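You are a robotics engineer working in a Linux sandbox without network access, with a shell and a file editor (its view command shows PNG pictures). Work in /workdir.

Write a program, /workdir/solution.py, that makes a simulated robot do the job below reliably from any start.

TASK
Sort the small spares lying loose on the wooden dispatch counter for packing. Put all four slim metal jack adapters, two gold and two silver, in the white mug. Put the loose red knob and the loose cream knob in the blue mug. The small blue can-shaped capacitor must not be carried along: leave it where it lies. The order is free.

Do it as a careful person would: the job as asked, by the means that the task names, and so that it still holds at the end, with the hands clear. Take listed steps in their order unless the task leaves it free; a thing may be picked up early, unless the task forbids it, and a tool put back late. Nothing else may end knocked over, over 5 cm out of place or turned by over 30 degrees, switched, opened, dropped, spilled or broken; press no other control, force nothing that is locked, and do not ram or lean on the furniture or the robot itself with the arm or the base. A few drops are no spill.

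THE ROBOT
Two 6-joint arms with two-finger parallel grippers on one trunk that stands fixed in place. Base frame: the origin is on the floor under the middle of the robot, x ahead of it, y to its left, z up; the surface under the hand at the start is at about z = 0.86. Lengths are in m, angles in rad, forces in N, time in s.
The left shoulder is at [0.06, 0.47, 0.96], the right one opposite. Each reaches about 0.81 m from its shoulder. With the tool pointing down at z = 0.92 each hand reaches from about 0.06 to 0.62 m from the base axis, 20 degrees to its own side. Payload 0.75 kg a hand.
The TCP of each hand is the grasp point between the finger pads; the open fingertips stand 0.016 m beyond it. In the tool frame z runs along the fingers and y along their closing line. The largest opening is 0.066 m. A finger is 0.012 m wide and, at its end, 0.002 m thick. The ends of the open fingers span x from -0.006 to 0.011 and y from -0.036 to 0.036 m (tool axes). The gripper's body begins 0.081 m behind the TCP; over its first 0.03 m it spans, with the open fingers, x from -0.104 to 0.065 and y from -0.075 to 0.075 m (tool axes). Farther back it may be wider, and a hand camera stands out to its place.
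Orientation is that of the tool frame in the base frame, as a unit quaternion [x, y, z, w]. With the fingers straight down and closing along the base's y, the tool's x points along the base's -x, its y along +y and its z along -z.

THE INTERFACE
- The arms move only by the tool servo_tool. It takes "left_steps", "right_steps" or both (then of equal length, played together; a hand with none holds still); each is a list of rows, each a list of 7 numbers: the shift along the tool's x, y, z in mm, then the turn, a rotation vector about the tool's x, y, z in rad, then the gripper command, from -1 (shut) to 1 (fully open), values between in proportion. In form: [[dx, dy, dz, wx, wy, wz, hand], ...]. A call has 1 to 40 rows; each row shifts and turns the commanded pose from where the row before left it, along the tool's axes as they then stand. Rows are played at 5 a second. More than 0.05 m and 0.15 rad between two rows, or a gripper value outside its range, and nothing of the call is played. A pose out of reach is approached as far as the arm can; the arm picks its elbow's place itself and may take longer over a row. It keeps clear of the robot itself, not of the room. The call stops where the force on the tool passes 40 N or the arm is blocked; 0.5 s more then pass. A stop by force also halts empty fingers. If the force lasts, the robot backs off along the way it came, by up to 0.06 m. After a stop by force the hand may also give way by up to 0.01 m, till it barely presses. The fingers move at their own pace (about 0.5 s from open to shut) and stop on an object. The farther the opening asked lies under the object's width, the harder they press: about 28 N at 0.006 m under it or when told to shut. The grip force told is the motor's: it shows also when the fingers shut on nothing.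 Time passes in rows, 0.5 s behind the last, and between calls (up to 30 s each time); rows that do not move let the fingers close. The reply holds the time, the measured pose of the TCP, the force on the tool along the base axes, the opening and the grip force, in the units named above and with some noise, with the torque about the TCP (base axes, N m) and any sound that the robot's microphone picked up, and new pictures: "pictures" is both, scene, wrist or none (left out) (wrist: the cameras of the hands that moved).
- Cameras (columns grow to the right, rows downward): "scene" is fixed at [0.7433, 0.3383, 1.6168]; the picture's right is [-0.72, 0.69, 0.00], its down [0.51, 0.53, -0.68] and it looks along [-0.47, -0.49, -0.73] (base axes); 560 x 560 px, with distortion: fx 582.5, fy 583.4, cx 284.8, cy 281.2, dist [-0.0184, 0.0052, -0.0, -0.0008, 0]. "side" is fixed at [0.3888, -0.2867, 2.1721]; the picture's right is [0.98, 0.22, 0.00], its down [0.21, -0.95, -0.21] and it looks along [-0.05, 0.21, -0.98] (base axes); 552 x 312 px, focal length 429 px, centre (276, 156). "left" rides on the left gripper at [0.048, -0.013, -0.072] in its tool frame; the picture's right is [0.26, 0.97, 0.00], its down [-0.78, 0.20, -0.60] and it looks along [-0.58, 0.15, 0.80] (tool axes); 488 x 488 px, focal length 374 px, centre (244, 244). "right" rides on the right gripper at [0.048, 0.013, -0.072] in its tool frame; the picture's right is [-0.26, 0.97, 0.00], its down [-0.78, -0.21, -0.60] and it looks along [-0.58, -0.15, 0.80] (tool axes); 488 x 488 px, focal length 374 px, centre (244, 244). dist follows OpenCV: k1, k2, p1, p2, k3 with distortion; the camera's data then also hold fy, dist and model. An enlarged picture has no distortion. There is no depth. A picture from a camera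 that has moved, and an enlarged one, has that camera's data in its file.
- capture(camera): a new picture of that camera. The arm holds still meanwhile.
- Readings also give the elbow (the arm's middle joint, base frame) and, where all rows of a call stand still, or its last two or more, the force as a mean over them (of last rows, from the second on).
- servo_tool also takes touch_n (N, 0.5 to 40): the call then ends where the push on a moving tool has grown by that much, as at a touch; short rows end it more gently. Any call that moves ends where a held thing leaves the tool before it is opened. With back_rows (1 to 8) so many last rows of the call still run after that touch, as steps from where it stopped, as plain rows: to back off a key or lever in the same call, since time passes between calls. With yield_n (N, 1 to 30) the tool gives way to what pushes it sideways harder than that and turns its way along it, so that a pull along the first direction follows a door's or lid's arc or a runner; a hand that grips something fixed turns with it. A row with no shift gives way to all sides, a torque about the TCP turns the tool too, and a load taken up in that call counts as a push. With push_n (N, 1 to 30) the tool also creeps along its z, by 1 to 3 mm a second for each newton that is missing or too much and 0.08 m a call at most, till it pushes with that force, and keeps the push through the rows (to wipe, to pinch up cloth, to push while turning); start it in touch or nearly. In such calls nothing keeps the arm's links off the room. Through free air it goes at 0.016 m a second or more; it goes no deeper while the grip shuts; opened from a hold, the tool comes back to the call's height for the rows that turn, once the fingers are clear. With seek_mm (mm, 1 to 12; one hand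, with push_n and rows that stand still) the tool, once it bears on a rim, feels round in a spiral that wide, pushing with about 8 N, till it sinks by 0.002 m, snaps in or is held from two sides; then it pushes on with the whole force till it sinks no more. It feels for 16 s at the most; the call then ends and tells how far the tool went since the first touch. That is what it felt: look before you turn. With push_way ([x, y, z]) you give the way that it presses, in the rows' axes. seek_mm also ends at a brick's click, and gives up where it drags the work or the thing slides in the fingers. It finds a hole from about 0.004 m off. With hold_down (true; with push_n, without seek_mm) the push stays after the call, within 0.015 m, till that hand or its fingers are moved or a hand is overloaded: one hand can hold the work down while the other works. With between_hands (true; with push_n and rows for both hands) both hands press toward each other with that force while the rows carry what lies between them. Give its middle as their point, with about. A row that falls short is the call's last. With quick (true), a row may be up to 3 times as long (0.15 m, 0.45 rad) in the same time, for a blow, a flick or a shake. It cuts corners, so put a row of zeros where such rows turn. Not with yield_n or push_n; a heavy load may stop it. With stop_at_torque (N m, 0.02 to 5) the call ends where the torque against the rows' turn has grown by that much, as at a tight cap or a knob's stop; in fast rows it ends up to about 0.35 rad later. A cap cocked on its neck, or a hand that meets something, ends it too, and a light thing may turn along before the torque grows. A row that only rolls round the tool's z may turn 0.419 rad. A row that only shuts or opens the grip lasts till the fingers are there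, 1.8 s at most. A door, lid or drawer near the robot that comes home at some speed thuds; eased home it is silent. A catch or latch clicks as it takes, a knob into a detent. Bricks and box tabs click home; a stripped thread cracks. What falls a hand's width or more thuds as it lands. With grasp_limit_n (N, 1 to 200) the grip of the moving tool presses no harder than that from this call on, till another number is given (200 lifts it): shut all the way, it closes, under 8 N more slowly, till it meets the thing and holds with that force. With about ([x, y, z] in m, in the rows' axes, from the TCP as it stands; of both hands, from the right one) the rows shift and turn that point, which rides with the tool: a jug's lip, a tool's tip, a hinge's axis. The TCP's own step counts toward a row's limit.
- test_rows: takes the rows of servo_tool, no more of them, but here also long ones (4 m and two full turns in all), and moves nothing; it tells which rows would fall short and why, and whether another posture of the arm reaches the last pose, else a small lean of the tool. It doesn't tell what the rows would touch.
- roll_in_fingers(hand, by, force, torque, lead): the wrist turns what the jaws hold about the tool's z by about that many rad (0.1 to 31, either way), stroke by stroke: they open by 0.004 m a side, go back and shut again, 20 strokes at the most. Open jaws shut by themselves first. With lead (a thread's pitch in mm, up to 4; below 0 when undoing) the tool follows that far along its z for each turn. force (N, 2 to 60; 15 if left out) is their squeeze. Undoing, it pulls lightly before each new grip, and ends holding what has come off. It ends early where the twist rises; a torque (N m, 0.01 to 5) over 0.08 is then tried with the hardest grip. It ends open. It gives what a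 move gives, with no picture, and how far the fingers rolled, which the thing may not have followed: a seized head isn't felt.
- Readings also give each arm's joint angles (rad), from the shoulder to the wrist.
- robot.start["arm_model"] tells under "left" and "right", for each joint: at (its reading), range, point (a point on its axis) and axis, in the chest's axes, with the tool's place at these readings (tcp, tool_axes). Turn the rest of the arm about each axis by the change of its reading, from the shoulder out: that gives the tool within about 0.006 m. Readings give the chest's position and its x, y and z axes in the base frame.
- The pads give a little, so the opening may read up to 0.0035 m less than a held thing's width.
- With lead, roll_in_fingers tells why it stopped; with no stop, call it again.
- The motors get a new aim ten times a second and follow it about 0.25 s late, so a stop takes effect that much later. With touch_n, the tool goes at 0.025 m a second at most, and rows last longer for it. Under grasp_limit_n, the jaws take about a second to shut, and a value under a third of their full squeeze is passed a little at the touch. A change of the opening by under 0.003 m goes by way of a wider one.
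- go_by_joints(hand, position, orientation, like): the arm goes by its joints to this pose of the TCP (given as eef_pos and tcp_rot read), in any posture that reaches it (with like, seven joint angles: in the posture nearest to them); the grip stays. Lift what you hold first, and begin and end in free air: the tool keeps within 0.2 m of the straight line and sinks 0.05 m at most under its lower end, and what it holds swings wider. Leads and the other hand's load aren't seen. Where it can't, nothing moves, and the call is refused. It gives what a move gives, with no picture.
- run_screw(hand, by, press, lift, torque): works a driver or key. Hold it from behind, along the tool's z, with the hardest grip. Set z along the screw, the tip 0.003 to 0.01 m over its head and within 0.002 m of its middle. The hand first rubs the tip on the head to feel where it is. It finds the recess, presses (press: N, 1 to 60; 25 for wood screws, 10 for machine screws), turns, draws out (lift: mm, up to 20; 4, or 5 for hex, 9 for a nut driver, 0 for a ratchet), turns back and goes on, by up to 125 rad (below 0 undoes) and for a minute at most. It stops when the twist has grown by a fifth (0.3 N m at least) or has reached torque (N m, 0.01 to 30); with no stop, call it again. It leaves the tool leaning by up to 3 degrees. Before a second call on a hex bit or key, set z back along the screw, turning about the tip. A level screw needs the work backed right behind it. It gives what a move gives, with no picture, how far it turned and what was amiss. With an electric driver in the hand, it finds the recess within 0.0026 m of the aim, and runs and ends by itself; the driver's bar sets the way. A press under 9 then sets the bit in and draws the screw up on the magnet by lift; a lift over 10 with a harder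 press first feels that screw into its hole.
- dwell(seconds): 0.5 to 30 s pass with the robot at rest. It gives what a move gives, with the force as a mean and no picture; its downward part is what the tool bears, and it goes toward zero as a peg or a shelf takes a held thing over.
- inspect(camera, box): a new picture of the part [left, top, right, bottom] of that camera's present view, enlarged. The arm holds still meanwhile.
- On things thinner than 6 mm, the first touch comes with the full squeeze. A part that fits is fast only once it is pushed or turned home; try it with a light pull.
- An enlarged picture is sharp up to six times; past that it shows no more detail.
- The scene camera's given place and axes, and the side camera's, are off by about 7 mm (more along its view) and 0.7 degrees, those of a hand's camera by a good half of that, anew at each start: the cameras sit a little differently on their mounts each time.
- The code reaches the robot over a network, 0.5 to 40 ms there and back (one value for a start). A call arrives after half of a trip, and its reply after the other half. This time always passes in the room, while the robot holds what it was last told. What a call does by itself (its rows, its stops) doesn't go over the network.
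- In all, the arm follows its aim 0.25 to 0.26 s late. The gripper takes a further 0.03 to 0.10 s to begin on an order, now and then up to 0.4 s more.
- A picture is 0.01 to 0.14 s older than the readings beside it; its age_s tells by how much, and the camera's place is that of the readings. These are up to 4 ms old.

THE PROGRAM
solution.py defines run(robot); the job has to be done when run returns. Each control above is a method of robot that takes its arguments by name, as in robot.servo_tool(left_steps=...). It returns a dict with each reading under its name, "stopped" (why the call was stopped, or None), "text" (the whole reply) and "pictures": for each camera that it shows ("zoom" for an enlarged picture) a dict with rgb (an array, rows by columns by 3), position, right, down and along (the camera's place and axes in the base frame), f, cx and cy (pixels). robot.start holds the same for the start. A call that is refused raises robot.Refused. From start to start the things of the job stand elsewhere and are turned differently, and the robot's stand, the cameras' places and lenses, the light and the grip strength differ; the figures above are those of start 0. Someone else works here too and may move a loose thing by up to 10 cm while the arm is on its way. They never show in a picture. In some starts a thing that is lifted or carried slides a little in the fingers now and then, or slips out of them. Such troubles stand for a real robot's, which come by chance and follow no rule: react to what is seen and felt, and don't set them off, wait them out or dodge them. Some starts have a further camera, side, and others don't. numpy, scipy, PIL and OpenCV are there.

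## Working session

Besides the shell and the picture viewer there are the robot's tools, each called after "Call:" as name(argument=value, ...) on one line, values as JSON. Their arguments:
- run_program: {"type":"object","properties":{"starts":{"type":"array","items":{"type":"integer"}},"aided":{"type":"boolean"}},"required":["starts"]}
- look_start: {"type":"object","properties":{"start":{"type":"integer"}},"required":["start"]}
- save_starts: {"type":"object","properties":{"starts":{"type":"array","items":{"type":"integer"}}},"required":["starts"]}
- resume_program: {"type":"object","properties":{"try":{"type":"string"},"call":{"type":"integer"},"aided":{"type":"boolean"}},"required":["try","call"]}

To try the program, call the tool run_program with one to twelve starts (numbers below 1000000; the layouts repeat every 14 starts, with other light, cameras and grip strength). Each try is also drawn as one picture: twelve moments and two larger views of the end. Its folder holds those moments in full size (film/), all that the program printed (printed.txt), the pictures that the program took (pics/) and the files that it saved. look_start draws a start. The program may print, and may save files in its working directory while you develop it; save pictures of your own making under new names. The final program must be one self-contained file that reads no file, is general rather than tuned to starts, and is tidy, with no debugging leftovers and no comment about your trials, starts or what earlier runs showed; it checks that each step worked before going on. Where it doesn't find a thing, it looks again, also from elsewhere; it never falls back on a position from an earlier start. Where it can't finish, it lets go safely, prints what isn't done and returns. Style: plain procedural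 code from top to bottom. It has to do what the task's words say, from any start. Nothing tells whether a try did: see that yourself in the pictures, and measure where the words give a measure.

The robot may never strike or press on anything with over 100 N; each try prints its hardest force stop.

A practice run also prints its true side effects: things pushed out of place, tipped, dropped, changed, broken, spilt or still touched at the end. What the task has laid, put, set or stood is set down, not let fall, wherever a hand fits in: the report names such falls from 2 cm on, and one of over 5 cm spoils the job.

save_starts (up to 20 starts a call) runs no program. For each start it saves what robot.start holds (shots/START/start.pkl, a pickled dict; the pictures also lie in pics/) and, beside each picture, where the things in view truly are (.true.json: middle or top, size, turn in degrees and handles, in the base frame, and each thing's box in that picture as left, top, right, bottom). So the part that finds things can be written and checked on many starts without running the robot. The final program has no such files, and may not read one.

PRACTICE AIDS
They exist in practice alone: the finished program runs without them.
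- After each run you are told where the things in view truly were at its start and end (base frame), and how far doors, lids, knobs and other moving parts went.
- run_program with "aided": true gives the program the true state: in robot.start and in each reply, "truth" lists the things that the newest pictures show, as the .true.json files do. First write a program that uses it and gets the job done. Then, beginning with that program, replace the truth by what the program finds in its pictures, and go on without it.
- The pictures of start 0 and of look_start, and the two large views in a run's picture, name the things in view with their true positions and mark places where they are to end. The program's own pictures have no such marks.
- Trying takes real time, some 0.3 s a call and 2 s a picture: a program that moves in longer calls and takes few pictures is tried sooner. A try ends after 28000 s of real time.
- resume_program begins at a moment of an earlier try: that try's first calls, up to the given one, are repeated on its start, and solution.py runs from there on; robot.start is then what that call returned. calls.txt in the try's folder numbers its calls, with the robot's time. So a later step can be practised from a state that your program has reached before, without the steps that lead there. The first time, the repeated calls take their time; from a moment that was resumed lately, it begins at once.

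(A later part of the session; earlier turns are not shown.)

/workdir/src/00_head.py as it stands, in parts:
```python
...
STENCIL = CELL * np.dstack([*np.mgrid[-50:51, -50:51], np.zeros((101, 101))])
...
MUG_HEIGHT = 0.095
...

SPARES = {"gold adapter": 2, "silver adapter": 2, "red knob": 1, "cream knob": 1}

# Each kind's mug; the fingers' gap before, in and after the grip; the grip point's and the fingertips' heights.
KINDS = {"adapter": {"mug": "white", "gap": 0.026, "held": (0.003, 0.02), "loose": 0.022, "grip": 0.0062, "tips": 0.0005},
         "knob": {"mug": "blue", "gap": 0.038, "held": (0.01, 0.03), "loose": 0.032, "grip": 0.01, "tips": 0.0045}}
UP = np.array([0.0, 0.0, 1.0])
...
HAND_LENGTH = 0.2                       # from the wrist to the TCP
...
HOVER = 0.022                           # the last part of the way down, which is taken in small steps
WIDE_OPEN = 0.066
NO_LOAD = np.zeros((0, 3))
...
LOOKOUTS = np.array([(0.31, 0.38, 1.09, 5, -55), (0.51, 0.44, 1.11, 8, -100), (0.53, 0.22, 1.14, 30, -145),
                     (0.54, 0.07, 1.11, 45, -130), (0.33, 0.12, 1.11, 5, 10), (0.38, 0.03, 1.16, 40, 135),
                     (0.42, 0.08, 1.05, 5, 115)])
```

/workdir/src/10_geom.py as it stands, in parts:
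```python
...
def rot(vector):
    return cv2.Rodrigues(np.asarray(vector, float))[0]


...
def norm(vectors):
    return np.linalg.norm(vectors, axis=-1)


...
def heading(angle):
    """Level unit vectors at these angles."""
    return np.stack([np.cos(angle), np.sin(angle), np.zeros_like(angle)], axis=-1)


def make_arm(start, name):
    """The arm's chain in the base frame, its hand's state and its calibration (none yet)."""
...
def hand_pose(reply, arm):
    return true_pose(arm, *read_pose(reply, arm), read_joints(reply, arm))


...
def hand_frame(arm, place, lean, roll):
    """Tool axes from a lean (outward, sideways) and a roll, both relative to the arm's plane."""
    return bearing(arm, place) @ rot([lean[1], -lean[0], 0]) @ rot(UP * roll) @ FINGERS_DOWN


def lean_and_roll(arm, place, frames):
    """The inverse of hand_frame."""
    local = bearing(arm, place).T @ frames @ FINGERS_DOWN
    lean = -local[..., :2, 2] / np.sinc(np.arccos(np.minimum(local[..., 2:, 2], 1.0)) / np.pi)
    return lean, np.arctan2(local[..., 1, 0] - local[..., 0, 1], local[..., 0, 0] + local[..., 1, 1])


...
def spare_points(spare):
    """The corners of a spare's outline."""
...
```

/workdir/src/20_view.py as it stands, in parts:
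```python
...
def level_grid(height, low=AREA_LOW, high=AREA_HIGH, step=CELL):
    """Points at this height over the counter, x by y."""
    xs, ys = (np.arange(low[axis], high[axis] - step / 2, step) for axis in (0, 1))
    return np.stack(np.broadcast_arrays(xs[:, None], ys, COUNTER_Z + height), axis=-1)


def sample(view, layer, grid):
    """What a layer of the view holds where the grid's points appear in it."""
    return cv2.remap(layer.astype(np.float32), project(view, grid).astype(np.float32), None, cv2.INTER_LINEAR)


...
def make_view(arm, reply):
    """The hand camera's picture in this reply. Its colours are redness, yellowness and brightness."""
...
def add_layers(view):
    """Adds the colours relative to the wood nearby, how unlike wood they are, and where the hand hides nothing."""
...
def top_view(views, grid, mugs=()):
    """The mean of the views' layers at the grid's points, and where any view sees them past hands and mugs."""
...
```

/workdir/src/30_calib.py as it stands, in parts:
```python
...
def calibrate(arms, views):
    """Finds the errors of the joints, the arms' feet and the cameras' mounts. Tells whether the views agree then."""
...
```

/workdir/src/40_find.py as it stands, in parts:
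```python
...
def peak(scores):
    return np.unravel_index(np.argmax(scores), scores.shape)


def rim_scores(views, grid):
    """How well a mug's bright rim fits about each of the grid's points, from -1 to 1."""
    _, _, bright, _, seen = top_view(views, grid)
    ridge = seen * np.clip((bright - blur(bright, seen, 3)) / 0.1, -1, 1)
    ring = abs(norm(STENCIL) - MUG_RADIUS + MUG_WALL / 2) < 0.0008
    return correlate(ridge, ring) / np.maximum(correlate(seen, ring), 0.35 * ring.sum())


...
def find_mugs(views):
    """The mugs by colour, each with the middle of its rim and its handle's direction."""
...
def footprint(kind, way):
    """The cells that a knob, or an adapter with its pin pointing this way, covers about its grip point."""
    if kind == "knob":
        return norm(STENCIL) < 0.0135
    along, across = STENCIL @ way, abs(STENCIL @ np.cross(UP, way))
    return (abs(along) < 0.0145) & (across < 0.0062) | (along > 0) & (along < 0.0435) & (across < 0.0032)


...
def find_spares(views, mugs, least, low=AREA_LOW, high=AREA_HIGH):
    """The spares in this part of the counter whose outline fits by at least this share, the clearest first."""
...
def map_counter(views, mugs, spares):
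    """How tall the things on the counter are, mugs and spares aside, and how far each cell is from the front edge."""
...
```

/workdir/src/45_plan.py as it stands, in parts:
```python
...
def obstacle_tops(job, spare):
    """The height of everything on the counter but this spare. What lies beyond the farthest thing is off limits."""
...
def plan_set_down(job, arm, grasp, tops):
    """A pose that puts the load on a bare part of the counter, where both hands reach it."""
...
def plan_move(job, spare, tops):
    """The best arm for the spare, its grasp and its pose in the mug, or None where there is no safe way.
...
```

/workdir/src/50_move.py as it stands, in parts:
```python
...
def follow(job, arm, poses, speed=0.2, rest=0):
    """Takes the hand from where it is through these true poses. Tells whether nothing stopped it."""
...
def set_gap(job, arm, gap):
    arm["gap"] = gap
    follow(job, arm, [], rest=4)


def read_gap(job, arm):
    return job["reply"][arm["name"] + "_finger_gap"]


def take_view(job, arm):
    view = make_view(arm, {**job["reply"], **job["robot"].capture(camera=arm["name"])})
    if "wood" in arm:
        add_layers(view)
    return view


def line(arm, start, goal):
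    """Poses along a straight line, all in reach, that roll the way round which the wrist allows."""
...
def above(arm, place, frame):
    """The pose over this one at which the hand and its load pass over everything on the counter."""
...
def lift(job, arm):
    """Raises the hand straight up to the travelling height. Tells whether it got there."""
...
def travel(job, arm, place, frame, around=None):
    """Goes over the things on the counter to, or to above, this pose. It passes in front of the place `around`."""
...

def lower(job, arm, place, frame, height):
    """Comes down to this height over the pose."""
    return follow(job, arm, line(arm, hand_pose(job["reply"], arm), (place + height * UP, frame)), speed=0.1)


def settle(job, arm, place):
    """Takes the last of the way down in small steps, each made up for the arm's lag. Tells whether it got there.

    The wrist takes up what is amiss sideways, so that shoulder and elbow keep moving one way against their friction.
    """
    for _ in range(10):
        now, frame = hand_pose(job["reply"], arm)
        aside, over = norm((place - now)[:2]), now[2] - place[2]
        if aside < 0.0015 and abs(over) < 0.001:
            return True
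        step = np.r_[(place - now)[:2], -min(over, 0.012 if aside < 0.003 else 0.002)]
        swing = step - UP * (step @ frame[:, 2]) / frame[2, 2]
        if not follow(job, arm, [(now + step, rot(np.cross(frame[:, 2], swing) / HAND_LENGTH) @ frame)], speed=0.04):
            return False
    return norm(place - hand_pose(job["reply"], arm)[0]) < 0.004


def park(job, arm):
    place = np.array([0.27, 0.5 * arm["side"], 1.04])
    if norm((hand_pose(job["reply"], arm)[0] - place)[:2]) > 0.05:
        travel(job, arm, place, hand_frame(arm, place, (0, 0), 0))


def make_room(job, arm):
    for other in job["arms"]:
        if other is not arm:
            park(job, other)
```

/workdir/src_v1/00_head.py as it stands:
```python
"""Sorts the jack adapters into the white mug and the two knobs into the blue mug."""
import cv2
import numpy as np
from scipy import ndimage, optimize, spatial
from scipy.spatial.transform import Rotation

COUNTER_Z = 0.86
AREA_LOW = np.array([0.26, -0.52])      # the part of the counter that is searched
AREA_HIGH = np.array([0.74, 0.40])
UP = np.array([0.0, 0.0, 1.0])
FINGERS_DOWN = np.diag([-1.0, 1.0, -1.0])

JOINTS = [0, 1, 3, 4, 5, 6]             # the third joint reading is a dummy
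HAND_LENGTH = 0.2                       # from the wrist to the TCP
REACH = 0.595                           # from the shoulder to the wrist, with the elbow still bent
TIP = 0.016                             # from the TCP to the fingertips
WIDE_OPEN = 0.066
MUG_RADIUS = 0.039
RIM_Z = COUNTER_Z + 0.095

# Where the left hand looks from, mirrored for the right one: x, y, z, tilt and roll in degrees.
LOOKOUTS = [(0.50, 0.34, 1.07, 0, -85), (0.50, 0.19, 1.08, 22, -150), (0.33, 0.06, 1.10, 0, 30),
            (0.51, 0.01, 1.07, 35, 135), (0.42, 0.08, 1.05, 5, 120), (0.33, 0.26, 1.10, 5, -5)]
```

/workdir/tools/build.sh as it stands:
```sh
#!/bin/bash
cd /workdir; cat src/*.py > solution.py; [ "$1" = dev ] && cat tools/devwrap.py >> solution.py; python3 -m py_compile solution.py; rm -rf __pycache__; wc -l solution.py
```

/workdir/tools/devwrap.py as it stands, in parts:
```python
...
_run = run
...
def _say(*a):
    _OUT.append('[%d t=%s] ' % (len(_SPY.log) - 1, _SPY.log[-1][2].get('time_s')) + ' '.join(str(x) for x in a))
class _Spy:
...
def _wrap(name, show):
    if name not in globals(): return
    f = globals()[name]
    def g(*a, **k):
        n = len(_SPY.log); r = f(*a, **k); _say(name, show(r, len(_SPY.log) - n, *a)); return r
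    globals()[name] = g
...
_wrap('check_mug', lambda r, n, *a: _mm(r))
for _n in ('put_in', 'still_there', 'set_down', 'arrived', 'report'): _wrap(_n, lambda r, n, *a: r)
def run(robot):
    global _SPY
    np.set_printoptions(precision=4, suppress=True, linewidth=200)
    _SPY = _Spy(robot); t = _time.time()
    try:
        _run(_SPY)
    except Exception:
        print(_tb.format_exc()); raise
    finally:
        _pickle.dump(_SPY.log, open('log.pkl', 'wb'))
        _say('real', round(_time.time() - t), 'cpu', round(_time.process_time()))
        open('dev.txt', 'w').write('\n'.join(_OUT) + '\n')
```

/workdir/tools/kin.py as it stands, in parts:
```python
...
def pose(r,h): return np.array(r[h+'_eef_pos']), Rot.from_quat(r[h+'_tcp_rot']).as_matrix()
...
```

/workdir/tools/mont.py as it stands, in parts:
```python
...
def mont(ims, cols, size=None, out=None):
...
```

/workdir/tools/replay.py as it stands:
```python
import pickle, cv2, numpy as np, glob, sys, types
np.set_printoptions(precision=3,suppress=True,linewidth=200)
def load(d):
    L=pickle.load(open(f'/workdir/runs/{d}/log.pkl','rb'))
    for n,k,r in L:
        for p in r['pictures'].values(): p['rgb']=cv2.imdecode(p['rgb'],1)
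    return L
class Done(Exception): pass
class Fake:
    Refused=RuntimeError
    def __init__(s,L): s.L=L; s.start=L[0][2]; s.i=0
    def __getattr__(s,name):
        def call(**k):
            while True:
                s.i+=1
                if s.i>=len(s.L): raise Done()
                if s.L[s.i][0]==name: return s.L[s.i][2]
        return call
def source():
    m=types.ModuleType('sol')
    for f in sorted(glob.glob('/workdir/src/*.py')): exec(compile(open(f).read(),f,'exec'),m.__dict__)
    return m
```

View /workdir/view/a.png

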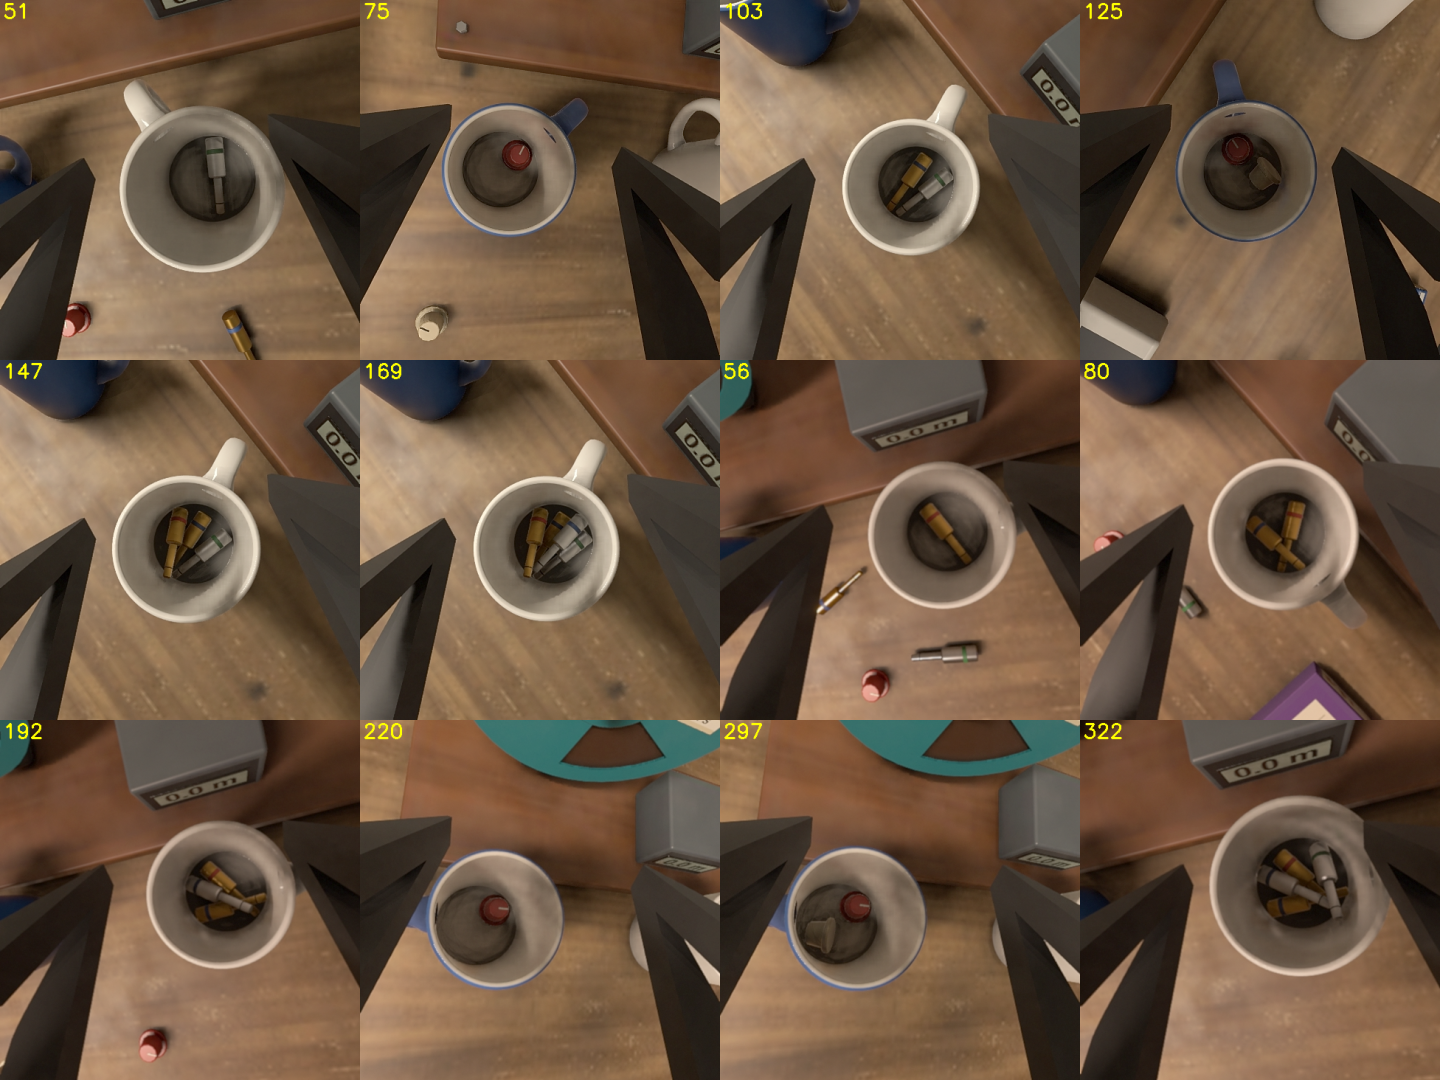

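```bash
cd /workdir && cat >> tools/replay.py <<'EOF'
def arms_of(S,d,L):
    arms={n:S.make_arm(L[0][2],n) for n in ('left','right')}
    for a,(e,w) in zip(arms.values(),pickle.load(open(f'/workdir/runs/{d}/cal.pkl','rb'))): a['error'],a['wood']=e,w
    return arms
def view_at(S,arms,L,c):
    k=c
    while L[k][0]=='capture': k-=1
    v=S.make_view(arms[L[c][1]['camera']],{**L[k][2],**L[c][2]}); S.add_layers(v); return v
EOF
cat > tools/t_in2.py <<'EOF'
import sys,re; sys.path.insert(0,'/workdir/tools')
from replay import *; from mont import mont
S=source(); ims=[]
for d in sys.argv[1:]:
    L=load(d); arms=arms_of(S,d,L); last={}
    for l in open(f'runs/{d}/dev.txt'):
        if 'put_in True' in l:
            c=int(l[1:].split()[0])
            while L[c][0]!='capture': c+=1
            v=view_at(S,arms,L,c); g=S.level_grid(0.095,v['place']-0.1,v['place']+0.1); sc=S.rim_scores([v],g); m=g[S.peak(sc)]
            g=m+S.STENCIL-0.078*S.UP; fl=cv2.GaussianBlur(S.sample(v,v['colours'],g),(0,0),1.5); ins=S.norm(S.STENCIL)<0.03
            n=v['arm']['name']
            if n in last:
                df=fl-last[n]; df-=np.median(df[ins],axis=0); e=S.norm(df/[0.06,0.08,0.25])*ins
                print(d,c,sc.max(),(e>1).sum(),np.median(e[ins])); ims.append(np.dstack([np.clip(e*128,0,255).astype('u1')]*3))
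            last[n]=fl
mont(ims,8,(170,170),'view/a.png')
for c in (42,205):
    arm=arms[L[c][1]['camera']]
    for k in range(c+1,c+14):
        r=L[k][2]; p,f=S.hand_pose(r,arm); print(k,(p*1000).round(1),np.degrees(np.hstack(S.lean_and_roll(arm,p,f))).round(1),r[arm['name']+'_force'],r[arm['name']+'_finger_gap'])
EOF
python3 tools/t_in2.py 007_start42 007_start50
```

```text
007_start42 103 0.8149288779810855 2741 3.300102534267453
007_start42 125 0.8985463995682565 1784 1.2970932298572424
007_start42 147 0.8107047633120888 1601 1.2659423661612585
007_start42 169 0.7376416658100329 1690 1.2457411518153962
007_start50 80 0.7782726890162418 2208 2.539921484637292
007_start50 192 0.7469281648334704 1752 1.3830868586917553
007_start50 297 0.940094168029959 1086 0.7727550654284823
007_start50 322 0.7235718230287472 1466 1.0613482317093943
43 [ 623.3 -149.1 1005. ] [35.4  0.4 -0.1] [3.0, 2.0, 7.2] 0.0115
44 [ 623.7 -150.   992.9] [35.2  0.2  0.2] [3.4, 2.6, 4.8] 0.0115
45 [ 622.9 -150.8  976.3] [34.8  0.2  0.1] [6.9, 4.3, 5.2] 0.0115
46 [ 623.5 -150.5  968.2] [35.2  0.2  0.2] [3.9, 0.6, 5.3] 0.0115
47 [ 623.5 -150.3  958. ] [35.2  0.3  0.1] [2.4, 0.9, 6.8] 0.0115
48 [ 623.  -150.2  954.9] [35.2  0.2  0.1] [4.0, 1.3, 5.7] 0.0115
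49 [ 622.8 -150.1  954.6] [35.1  0.3  0.1] [3.2, 2.1, 4.3] 0.0115
50 [ 622.6 -150.1  954.4] [35.1  0.3  0.1] [-11.8, -5.9, -1.5] 0.0115
51 [ 622.4 -150.1  955.1] [35.   0.3  0.1] [-20.1, -11.9, -3.7] 0.0115
52 [ 622.4 -149.8  956.5] [35.   0.3  0.2] [-21.0, -11.6, -3.4] 0.0115
53 [ 622.8 -149.5  957.3] [35.   0.4  0. ] [-18.6, -11.2, -3.1] 0.0217
54 [ 621.4 -149.2 1023.3] [35.   0.7  0.3] [-22.3, -12.0, -7.6] 0.0217
55 [ 617.3 -153.7 1015. ] [ 31.8 -15.5 148.1] [4.9, 2.6, 7.0] 0.066
206 [ 613.2   46.5 1017.7] [46.1 -0.6  0. ] [3.1, -2.8, 7.0] 0.0181
207 [ 614.4   48.7 1006. ] [45.6 -0.  -0.1] [3.4, -3.1, 7.2] 0.0181
208 [614.5  49.6 993.1] [45.5  0.2  0.1] [4.0, -3.6, 7.7] 0.0181
209 [613.4  48.7 979. ] [45.6 -0.2 -0.2] [6.0, -4.6, 6.2] 0.0181
210 [613.   47.2 970.6] [46.  -0.5 -0.2] [2.4, -1.2, 5.5] 0.0181
211 [612.8  47.4 963.7] [45.6 -0.6 -0.1] [-0.6, -1.1, 5.2] 0.0181
212 [613.4  48.6 962.2] [45.5 -0.2  0. ] [-4.6, 4.3, 3.1] 0.0181
213 [613.1  48.9 962. ] [45.2 -0.2  0. ] [-12.0, 8.2, 0.6] 0.0181
214 [614.8  47.6 966.9] [45.9 -0.4 -0.1] [-3.0, 1.0, 3.8] 0.0181
215 [614.2  47.  966.3] [45.9 -0.5  0.1] [-2.3, 1.6, 2.4] 0.0181
216 [613.5  47.5 964.7] [45.5 -0.5  0.1] [-1.7, -1.1, 2.0] 0.0181
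217 [612.5  48.6 963.1] [44.8 -0.5 -0.1] [-14.7, 9.5, -2.4] 0.0322
218 [ 612.4   48.9 1017.5] [44.5 -0.7 -0.1] [-20.0, 14.6, -7.7] 0.0322
```

View /workdir/view/a.png

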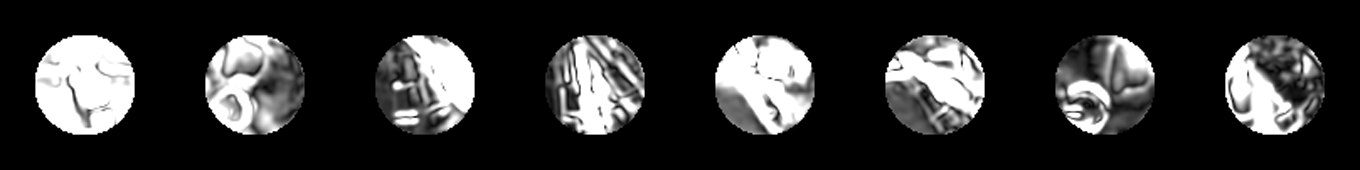

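```bash
cd /workdir && python3 - <<'EOF'
s=open('/workdir/src/50_move.py').read()
a=s.index('def lower'); b=s.index('def park')
s=s[:a]+'''def lower(job, arm, place, frame, height):
    """Comes straight down to this height over the pose."""
    top = above(arm, place, frame)
    way = line(arm, hand_pose(job["reply"], arm), top) + line(arm, top, (place + height * UP, frame))
    return follow(job, arm, way, speed=0.1)


def settle(job, arm, place, tolerance):
    """Takes the last of the way down in small steps, each made up for the arm's lag. Tells whether it got there.

    The wrist takes up what is amiss sideways, so that shoulder and elbow keep moving one way against their friction.
    """
    for _ in range(10):
        now, frame = hand_pose(job["reply"], arm)
        aside, over = norm((place - now)[:2]), now[2] - place[2]
        if aside < 0.002 and abs(over) < tolerance:
            return True
        step = np.r_[(place - now)[:2], -min(over, 0.001 + 0.75 * over, 0.02 if aside < 0.003 else 0.002)]
        swing = step - UP * (step @ frame[:, 2]) / frame[2, 2]
        if not follow(job, arm, [(now + step, rot(np.cross(frame[:, 2], swing) / HAND_LENGTH) @ frame)], speed=0.05):
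            return False
    return norm(place - hand_pose(job["reply"], arm)[0]) < tolerance + 0.003


'''+s[b:]
open('/workdir/src/50_move.py','w').write(s)
EOF
cat > src/55_check.py <<'EOF'
# ---------------------------------------------------------------- looking and checking

def survey(job, number):
    """Looks over the counter, from other places each time, and maps it. Tells whether both mugs were found."""
    views, angle = [], 2.4 * number
    shift = min(number, 1) * np.array([-0.015, 0.04 * np.cos(angle), 0, 0, 12 * np.sin(angle)])
    for arm in job["arms"]:
        make_room(job, arm)
        arm["gap"] = WIDE_OPEN
        for x, y, z, tilt, roll in LOOKOUTS + shift:
            place = np.array([x, y * arm["side"], z])
            travel(job, arm, place, hand_frame(arm, place, (np.radians(tilt), 0), np.radians(roll) * arm["side"]))
            views.append(take_view(job, arm))
    job["calibrated"] = job["calibrated"] or calibrate(job["arms"], views)
    job["mugs"] = find_mugs(views) if job["calibrated"] else {}
    if len(job["mugs"]) < 2:
        return False
    job["spares"] = [spare for spare in find_spares(views, job["mugs"], 0.45)
                     if spare["score"] > 0.62 or number > 1 and job["to do"][spare["name"]] > 0]
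    job["heights"], job["inland"] = map_counter(views, job["mugs"], job["spares"])
    return True


def still_there(job, arm, spare):
    """Whether the hand's camera shows the spare where it is about to be gripped."""
    *_, unlike, seen = top_view([take_view(job, arm)], spare["place"] + STENCIL)
    inside = footprint(spare["kind"], spare["way"]) & (norm(STENCIL) < 0.014) & seen
    return unlike[inside].sum() >= 0.5 * inside.sum()


def holds(job, arm, spare):
    low, high = KINDS[spare["kind"]]["held"]
    return arm["gap"] == 0 and low < read_gap(job, arm) < high


def check_mug(view, mug):
    """How far this view shows the mug's rim from where it was found. None where it isn't there."""
    grid = level_grid(MUG_HEIGHT, mug["place"] - 0.06, mug["place"] + 0.06)
    scores = rim_scores([view], grid) * (norm(grid - mug["place"]) < 0.008)
    return grid[peak(scores)] - mug["place"] if scores.max() > 0.4 else None


def look_into(job, arm, mug):
    """The colours of the mug's floor, seen from above. None where the mug isn't there."""
    arm["gap"] = WIDE_OPEN
    travel(job, arm, mug["place"], hand_frame(arm, mug["place"], (0.55, -0.3 * arm["side"]), 2.6 * arm["side"]))
    view = take_view(job, arm)
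    shift = check_mug(view, mug)
    if shift is None:
        return None
    floor = mug["place"] + shift + STENCIL - (MUG_HEIGHT - 0.017) * UP
    return cv2.GaussianBlur(sample(view, view["colours"], floor), (0, 0), 2.5)


def arrived(before, after):
    """Whether something has come to lie on a mug's floor between two looks."""
    if after is None:
        return False
    change = (after - before)[norm(STENCIL) < 0.028]
    return np.mean(norm((change - np.median(change, axis=0)) / [0.08, 0.1, 0.3]) > 1) > 0.04


EOF
cat > src/60_job.py <<'EOF'
# ---------------------------------------------------------------- the job

def let_go(job, arm, gap):
    set_gap(job, arm, gap)
    arm["load"] = NO_LOAD
    lift(job, arm)


def pick_up(job, arm, spare, grasp):
    """Grips the spare and lifts it. Tells whether the hand has it."""
    arm["gap"] = gap = KINDS[spare["kind"]]["gap"]
    if (travel(job, arm, *grasp) and lower(job, arm, *grasp, HOVER) and still_there(job, arm, spare)
            and settle(job, arm, grasp[0], 0.0012)):
        set_gap(job, arm, 0)
    if holds(job, arm, spare):
        place, frame = hand_pose(job["reply"], arm)
        arm["load"] = (spare_points(spare) - place) @ frame
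        lift(job, arm)
    if holds(job, arm, spare):
        return True
    job["failed grasps"].append(grasp)
    let_go(job, arm, gap)
    return False


def put_in(job, arm, spare, mug, release):
    """Lowers the spare into the mug and opens the fingers there. Tells whether it was in them until then."""
    place, frame = release
    wrong = next(other for other in job["mugs"].values() if other is not mug)
    if not travel(job, arm, mug["place"] - frame @ [0.005, 0, 0.095], frame, around=wrong["place"]):
        return False
    shift = check_mug(take_view(job, arm), mug)
    if (shift is None or not holds(job, arm, spare) or not lower(job, arm, place + shift, frame, 2 * HOVER)
            or not settle(job, arm, place + shift, 0.003) or not holds(job, arm, spare)):
        return False
    let_go(job, arm, KINDS[spare["kind"]]["loose"])
    return True


def set_down(job, arm, spare, grasp, tops):
    """Lays the spare on the counter where both hands reach it. Tells whether it was in the fingers until then."""
    place, frame = plan_set_down(job, arm, grasp, tops)
    laid = (travel(job, arm, place, frame) and lower(job, arm, place, frame, HOVER)
            and settle(job, arm, place, 0.0012) and holds(job, arm, spare))
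    let_go(job, arm, KINDS[spare["kind"]]["gap"])
    turn = frame @ grasp[1].T
    spare.update(place=place + turn @ (spare["place"] - grasp[0]), way=turn @ spare["way"])
    return laid


def sort_spare(job, spare):
    """Brings one spare to its mug, or to the other hand. Tells whether all went as the map of the counter says."""
    mug, tops = job["mugs"][KINDS[spare["kind"]]["mug"]], obstacle_tops(job, spare)
    plan = plan_move(job, spare, tops)
    if plan is None:
        return True
    arm, grasp, release = plan
    make_room(job, arm)
    if release is None:
        return pick_up(job, arm, spare, grasp) and set_down(job, arm, spare, grasp, tops)
    if mug.get("seen by") is not arm:
        mug["seen by"], mug["floor"] = arm, look_into(job, arm, mug)
    if mug["floor"] is None or not pick_up(job, arm, spare, grasp):
        return False
    released = put_in(job, arm, spare, mug, release)
    if holds(job, arm, spare):
        set_down(job, arm, spare, grasp, tops)
        return False
    arm["load"] = NO_LOAD
    lift(job, arm)
    before, mug["floor"] = mug["floor"], look_into(job, arm, mug)
    if not arrived(before, mug["floor"]):
        return False
    job["to do"][spare["name"]] -= 1
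    job["spares"] = [other for other in job["spares"] if other is not spare]
    return released


def sort_spares(job):
    """Goes twice through the spares on the map, for those passed on or hemmed in, until the map fails."""
    for _ in range(2):
        for spare in job["spares"]:
            if not sort_spare(job, spare):
                return False
    return True


def run(robot):
    job = {"robot": robot, "reply": robot.start, "arms": [make_arm(robot.start, name) for name in ("left", "right")],
           "calibrated": False, "to do": dict(SPARES), "failed grasps": []}
    idle = 0
    for number in range(MAX_SURVEYS):
        left = sum(job["to do"].values())
        if survey(job, number) and sort_spares(job) and max(job["to do"].values()) <= 0:
            break
        idle = idle + 1 if sum(job["to do"].values()) == left else 0
        if idle == MAX_IDLE_SURVEYS:
            break
    for arm in job["arms"]:
        park(job, arm)
    for name, count in job["to do"].items():
        if count > 0:
            print(f"Not done: {count} x {name} not seen to arrive in its mug.")
EOF
python3 - <<'EOF'
s=open('/workdir/src/00_head.py').read()
s=s.replace('''"red knob": 1, "cream knob": 1}
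''','''"red knob": 1, "cream knob": 1}
MAX_SURVEYS = 16
MAX_IDLE_SURVEYS = 3                    # in a row, with no spare put away
''')
open('/workdir/src/00_head.py','w').write(s)
s=open('/workdir/tools/devwrap.py').read()
s=s.replace("_SPY.log[-1][2].get('time_s'))","next(r['time_s'] for _, _, r in _SPY.log[::-1] if 'time_s' in r))")
s=s.replace("def run(robot):\n    global _SPY","""def _chg(a, b):
    if a is None or b is None: return None
    c = (b - a)[norm(STENCIL) < 0.028]; e = norm((c - np.median(c, axis=0)) / [0.08, 0.1, 0.3]); _FLOORS.append((len(_SPY.log), a, b))
    return round(np.mean(e > 1), 3), round(np.percentile(e, 95), 2)
_FLOORS = []; _JOB = []
_wrap('arrived', lambda r, n, a, b: (r, _chg(a, b)))
_wrap('survey', lambda r, n, job, k: (r, k, _JOB.append(job)))
def _revisit():
    job = _JOB[0]
    for m in job['mugs'].values():
        if 'seen by' in m:
            make_room(job, m['seen by']); _say('nochange', _chg(m['floor'], look_into(job, m['seen by'], m)))
    for arm in job['arms']: park(job, arm)
def run(robot):
    global _SPY""").replace("'set_down', 'arrived', 'report'","'set_down'").replace("        _run(_SPY)\n","        _run(_SPY); _say('END'); _revisit()\n").replace("        _say('real'","        _pickle.dump(_FLOORS, open('floors.pkl', 'wb'))\n        _say('real'")
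s=s.replace("precision=4, suppress=True, linewidth=200","precision=4, suppress=True, linewidth=200, legacy='1.25'")
open('/workdir/tools/devwrap.py','w').write(s)
EOF
cat > tools/t_still.py <<'EOF'
import sys,re; sys.path.insert(0,'/workdir/tools')
from replay import *; from mont import mont
S=source()
for d in sys.argv[1:]:
    L=load(d); arms=arms_of(S,d,L); out=[]
    for l in open(f'runs/{d}/dev.txt'):
        m=re.search(r'plan_move (\w+)\((-?\d+),(-?\d+),(-?\d+)',l)
        if m: nm=m[1]; kind='knob' if nm in('red','cream') else 'adapter'; pl=np.array([int(m[2])/1e3,int(m[3])/1e3,0.86+S.KINDS[kind]['grip']]); way=S.heading(np.radians(int(m[4])))
        if 'still_there' in l:
            c=int(l[1:].split()[0]); v=view_at(S,arms,L,c)
            if v['place'][2]>1.02: continue
            *_,u,seen=S.top_view([v],pl+S.STENCIL); ins=S.footprint(kind,way)&(S.norm(S.STENCIL)<0.014)
            out.append('%d %s %.2f(%.1f)'%(c,nm[0],u[ins&seen].mean(),seen[ins].mean()))
    print(d,' | '.join(out))
EOF
python3 tools/t_still.py 007_start42 007_start50; tools/build.sh dev
```

```text
007_start42 34 s 0.86(0.9) | 56 r 0.94(1.0) | 80 g 0.99(1.0) | 108 c 0.89(1.0) | 130 g 0.98(1.0) | 151 s 0.75(1.0)
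007_start50 34 g 0.99(1.0) | 60 g 0.95(0.9) | 84 s 0.76(1.0) | 134 s 0.00(1.0) | 174 s 0.88(1.0) | 197 r 0.91(1.0) | 225 s 0.72(1.0) | 275 c 0.89(1.0) | 302 s 0.68(1.0)
927 solution.py
```

```bash
cd /workdir && python3 - <<'EOF'
s=open('/workdir/src/55_check.py').read()
s=s.replace('>= 0.5 * inside.sum()','>= 0.35 * inside.sum()')
s=s.replace('''def holds(job, arm, spare):
    low, high = KINDS[spare["kind"]]["held"]
    return arm["gap"] == 0 and low < read_gap(job, arm) < high''','''def holds(job, arm, thinnest=0.002, thickest=0.04):
    return arm["gap"] == 0 and thinnest < read_gap(job, arm) < thickest''')
open('/workdir/src/55_check.py','w').write(s)
s=open('/workdir/src/60_job.py').read()
s=s.replace('''    if holds(job, arm, spare):
        place, frame = hand_pose(job["reply"], arm)
        arm["load"] = (spare_points(spare) - place) @ frame
        lift(job, arm)
    if holds(job, arm, spare):
        return True
''','''    if holds(job, arm, *KINDS[spare["kind"]]["held"]):
        place, frame = hand_pose(job["reply"], arm)
        arm["load"] = (spare_points(spare) - place) @ frame
        lift(job, arm)
        if holds(job, arm):
            return True
''').replace('holds(job, arm, spare)','holds(job, arm)')
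open('/workdir/src/60_job.py','w').write(s)
s=open('/workdir/src/00_head.py').read()
s=s.replace('(0.003, 0.02)','(0.008, 0.02)')
open('/workdir/src/00_head.py','w').write(s)
EOF
tools/build.sh dev
```

```text
926 solution.py
```

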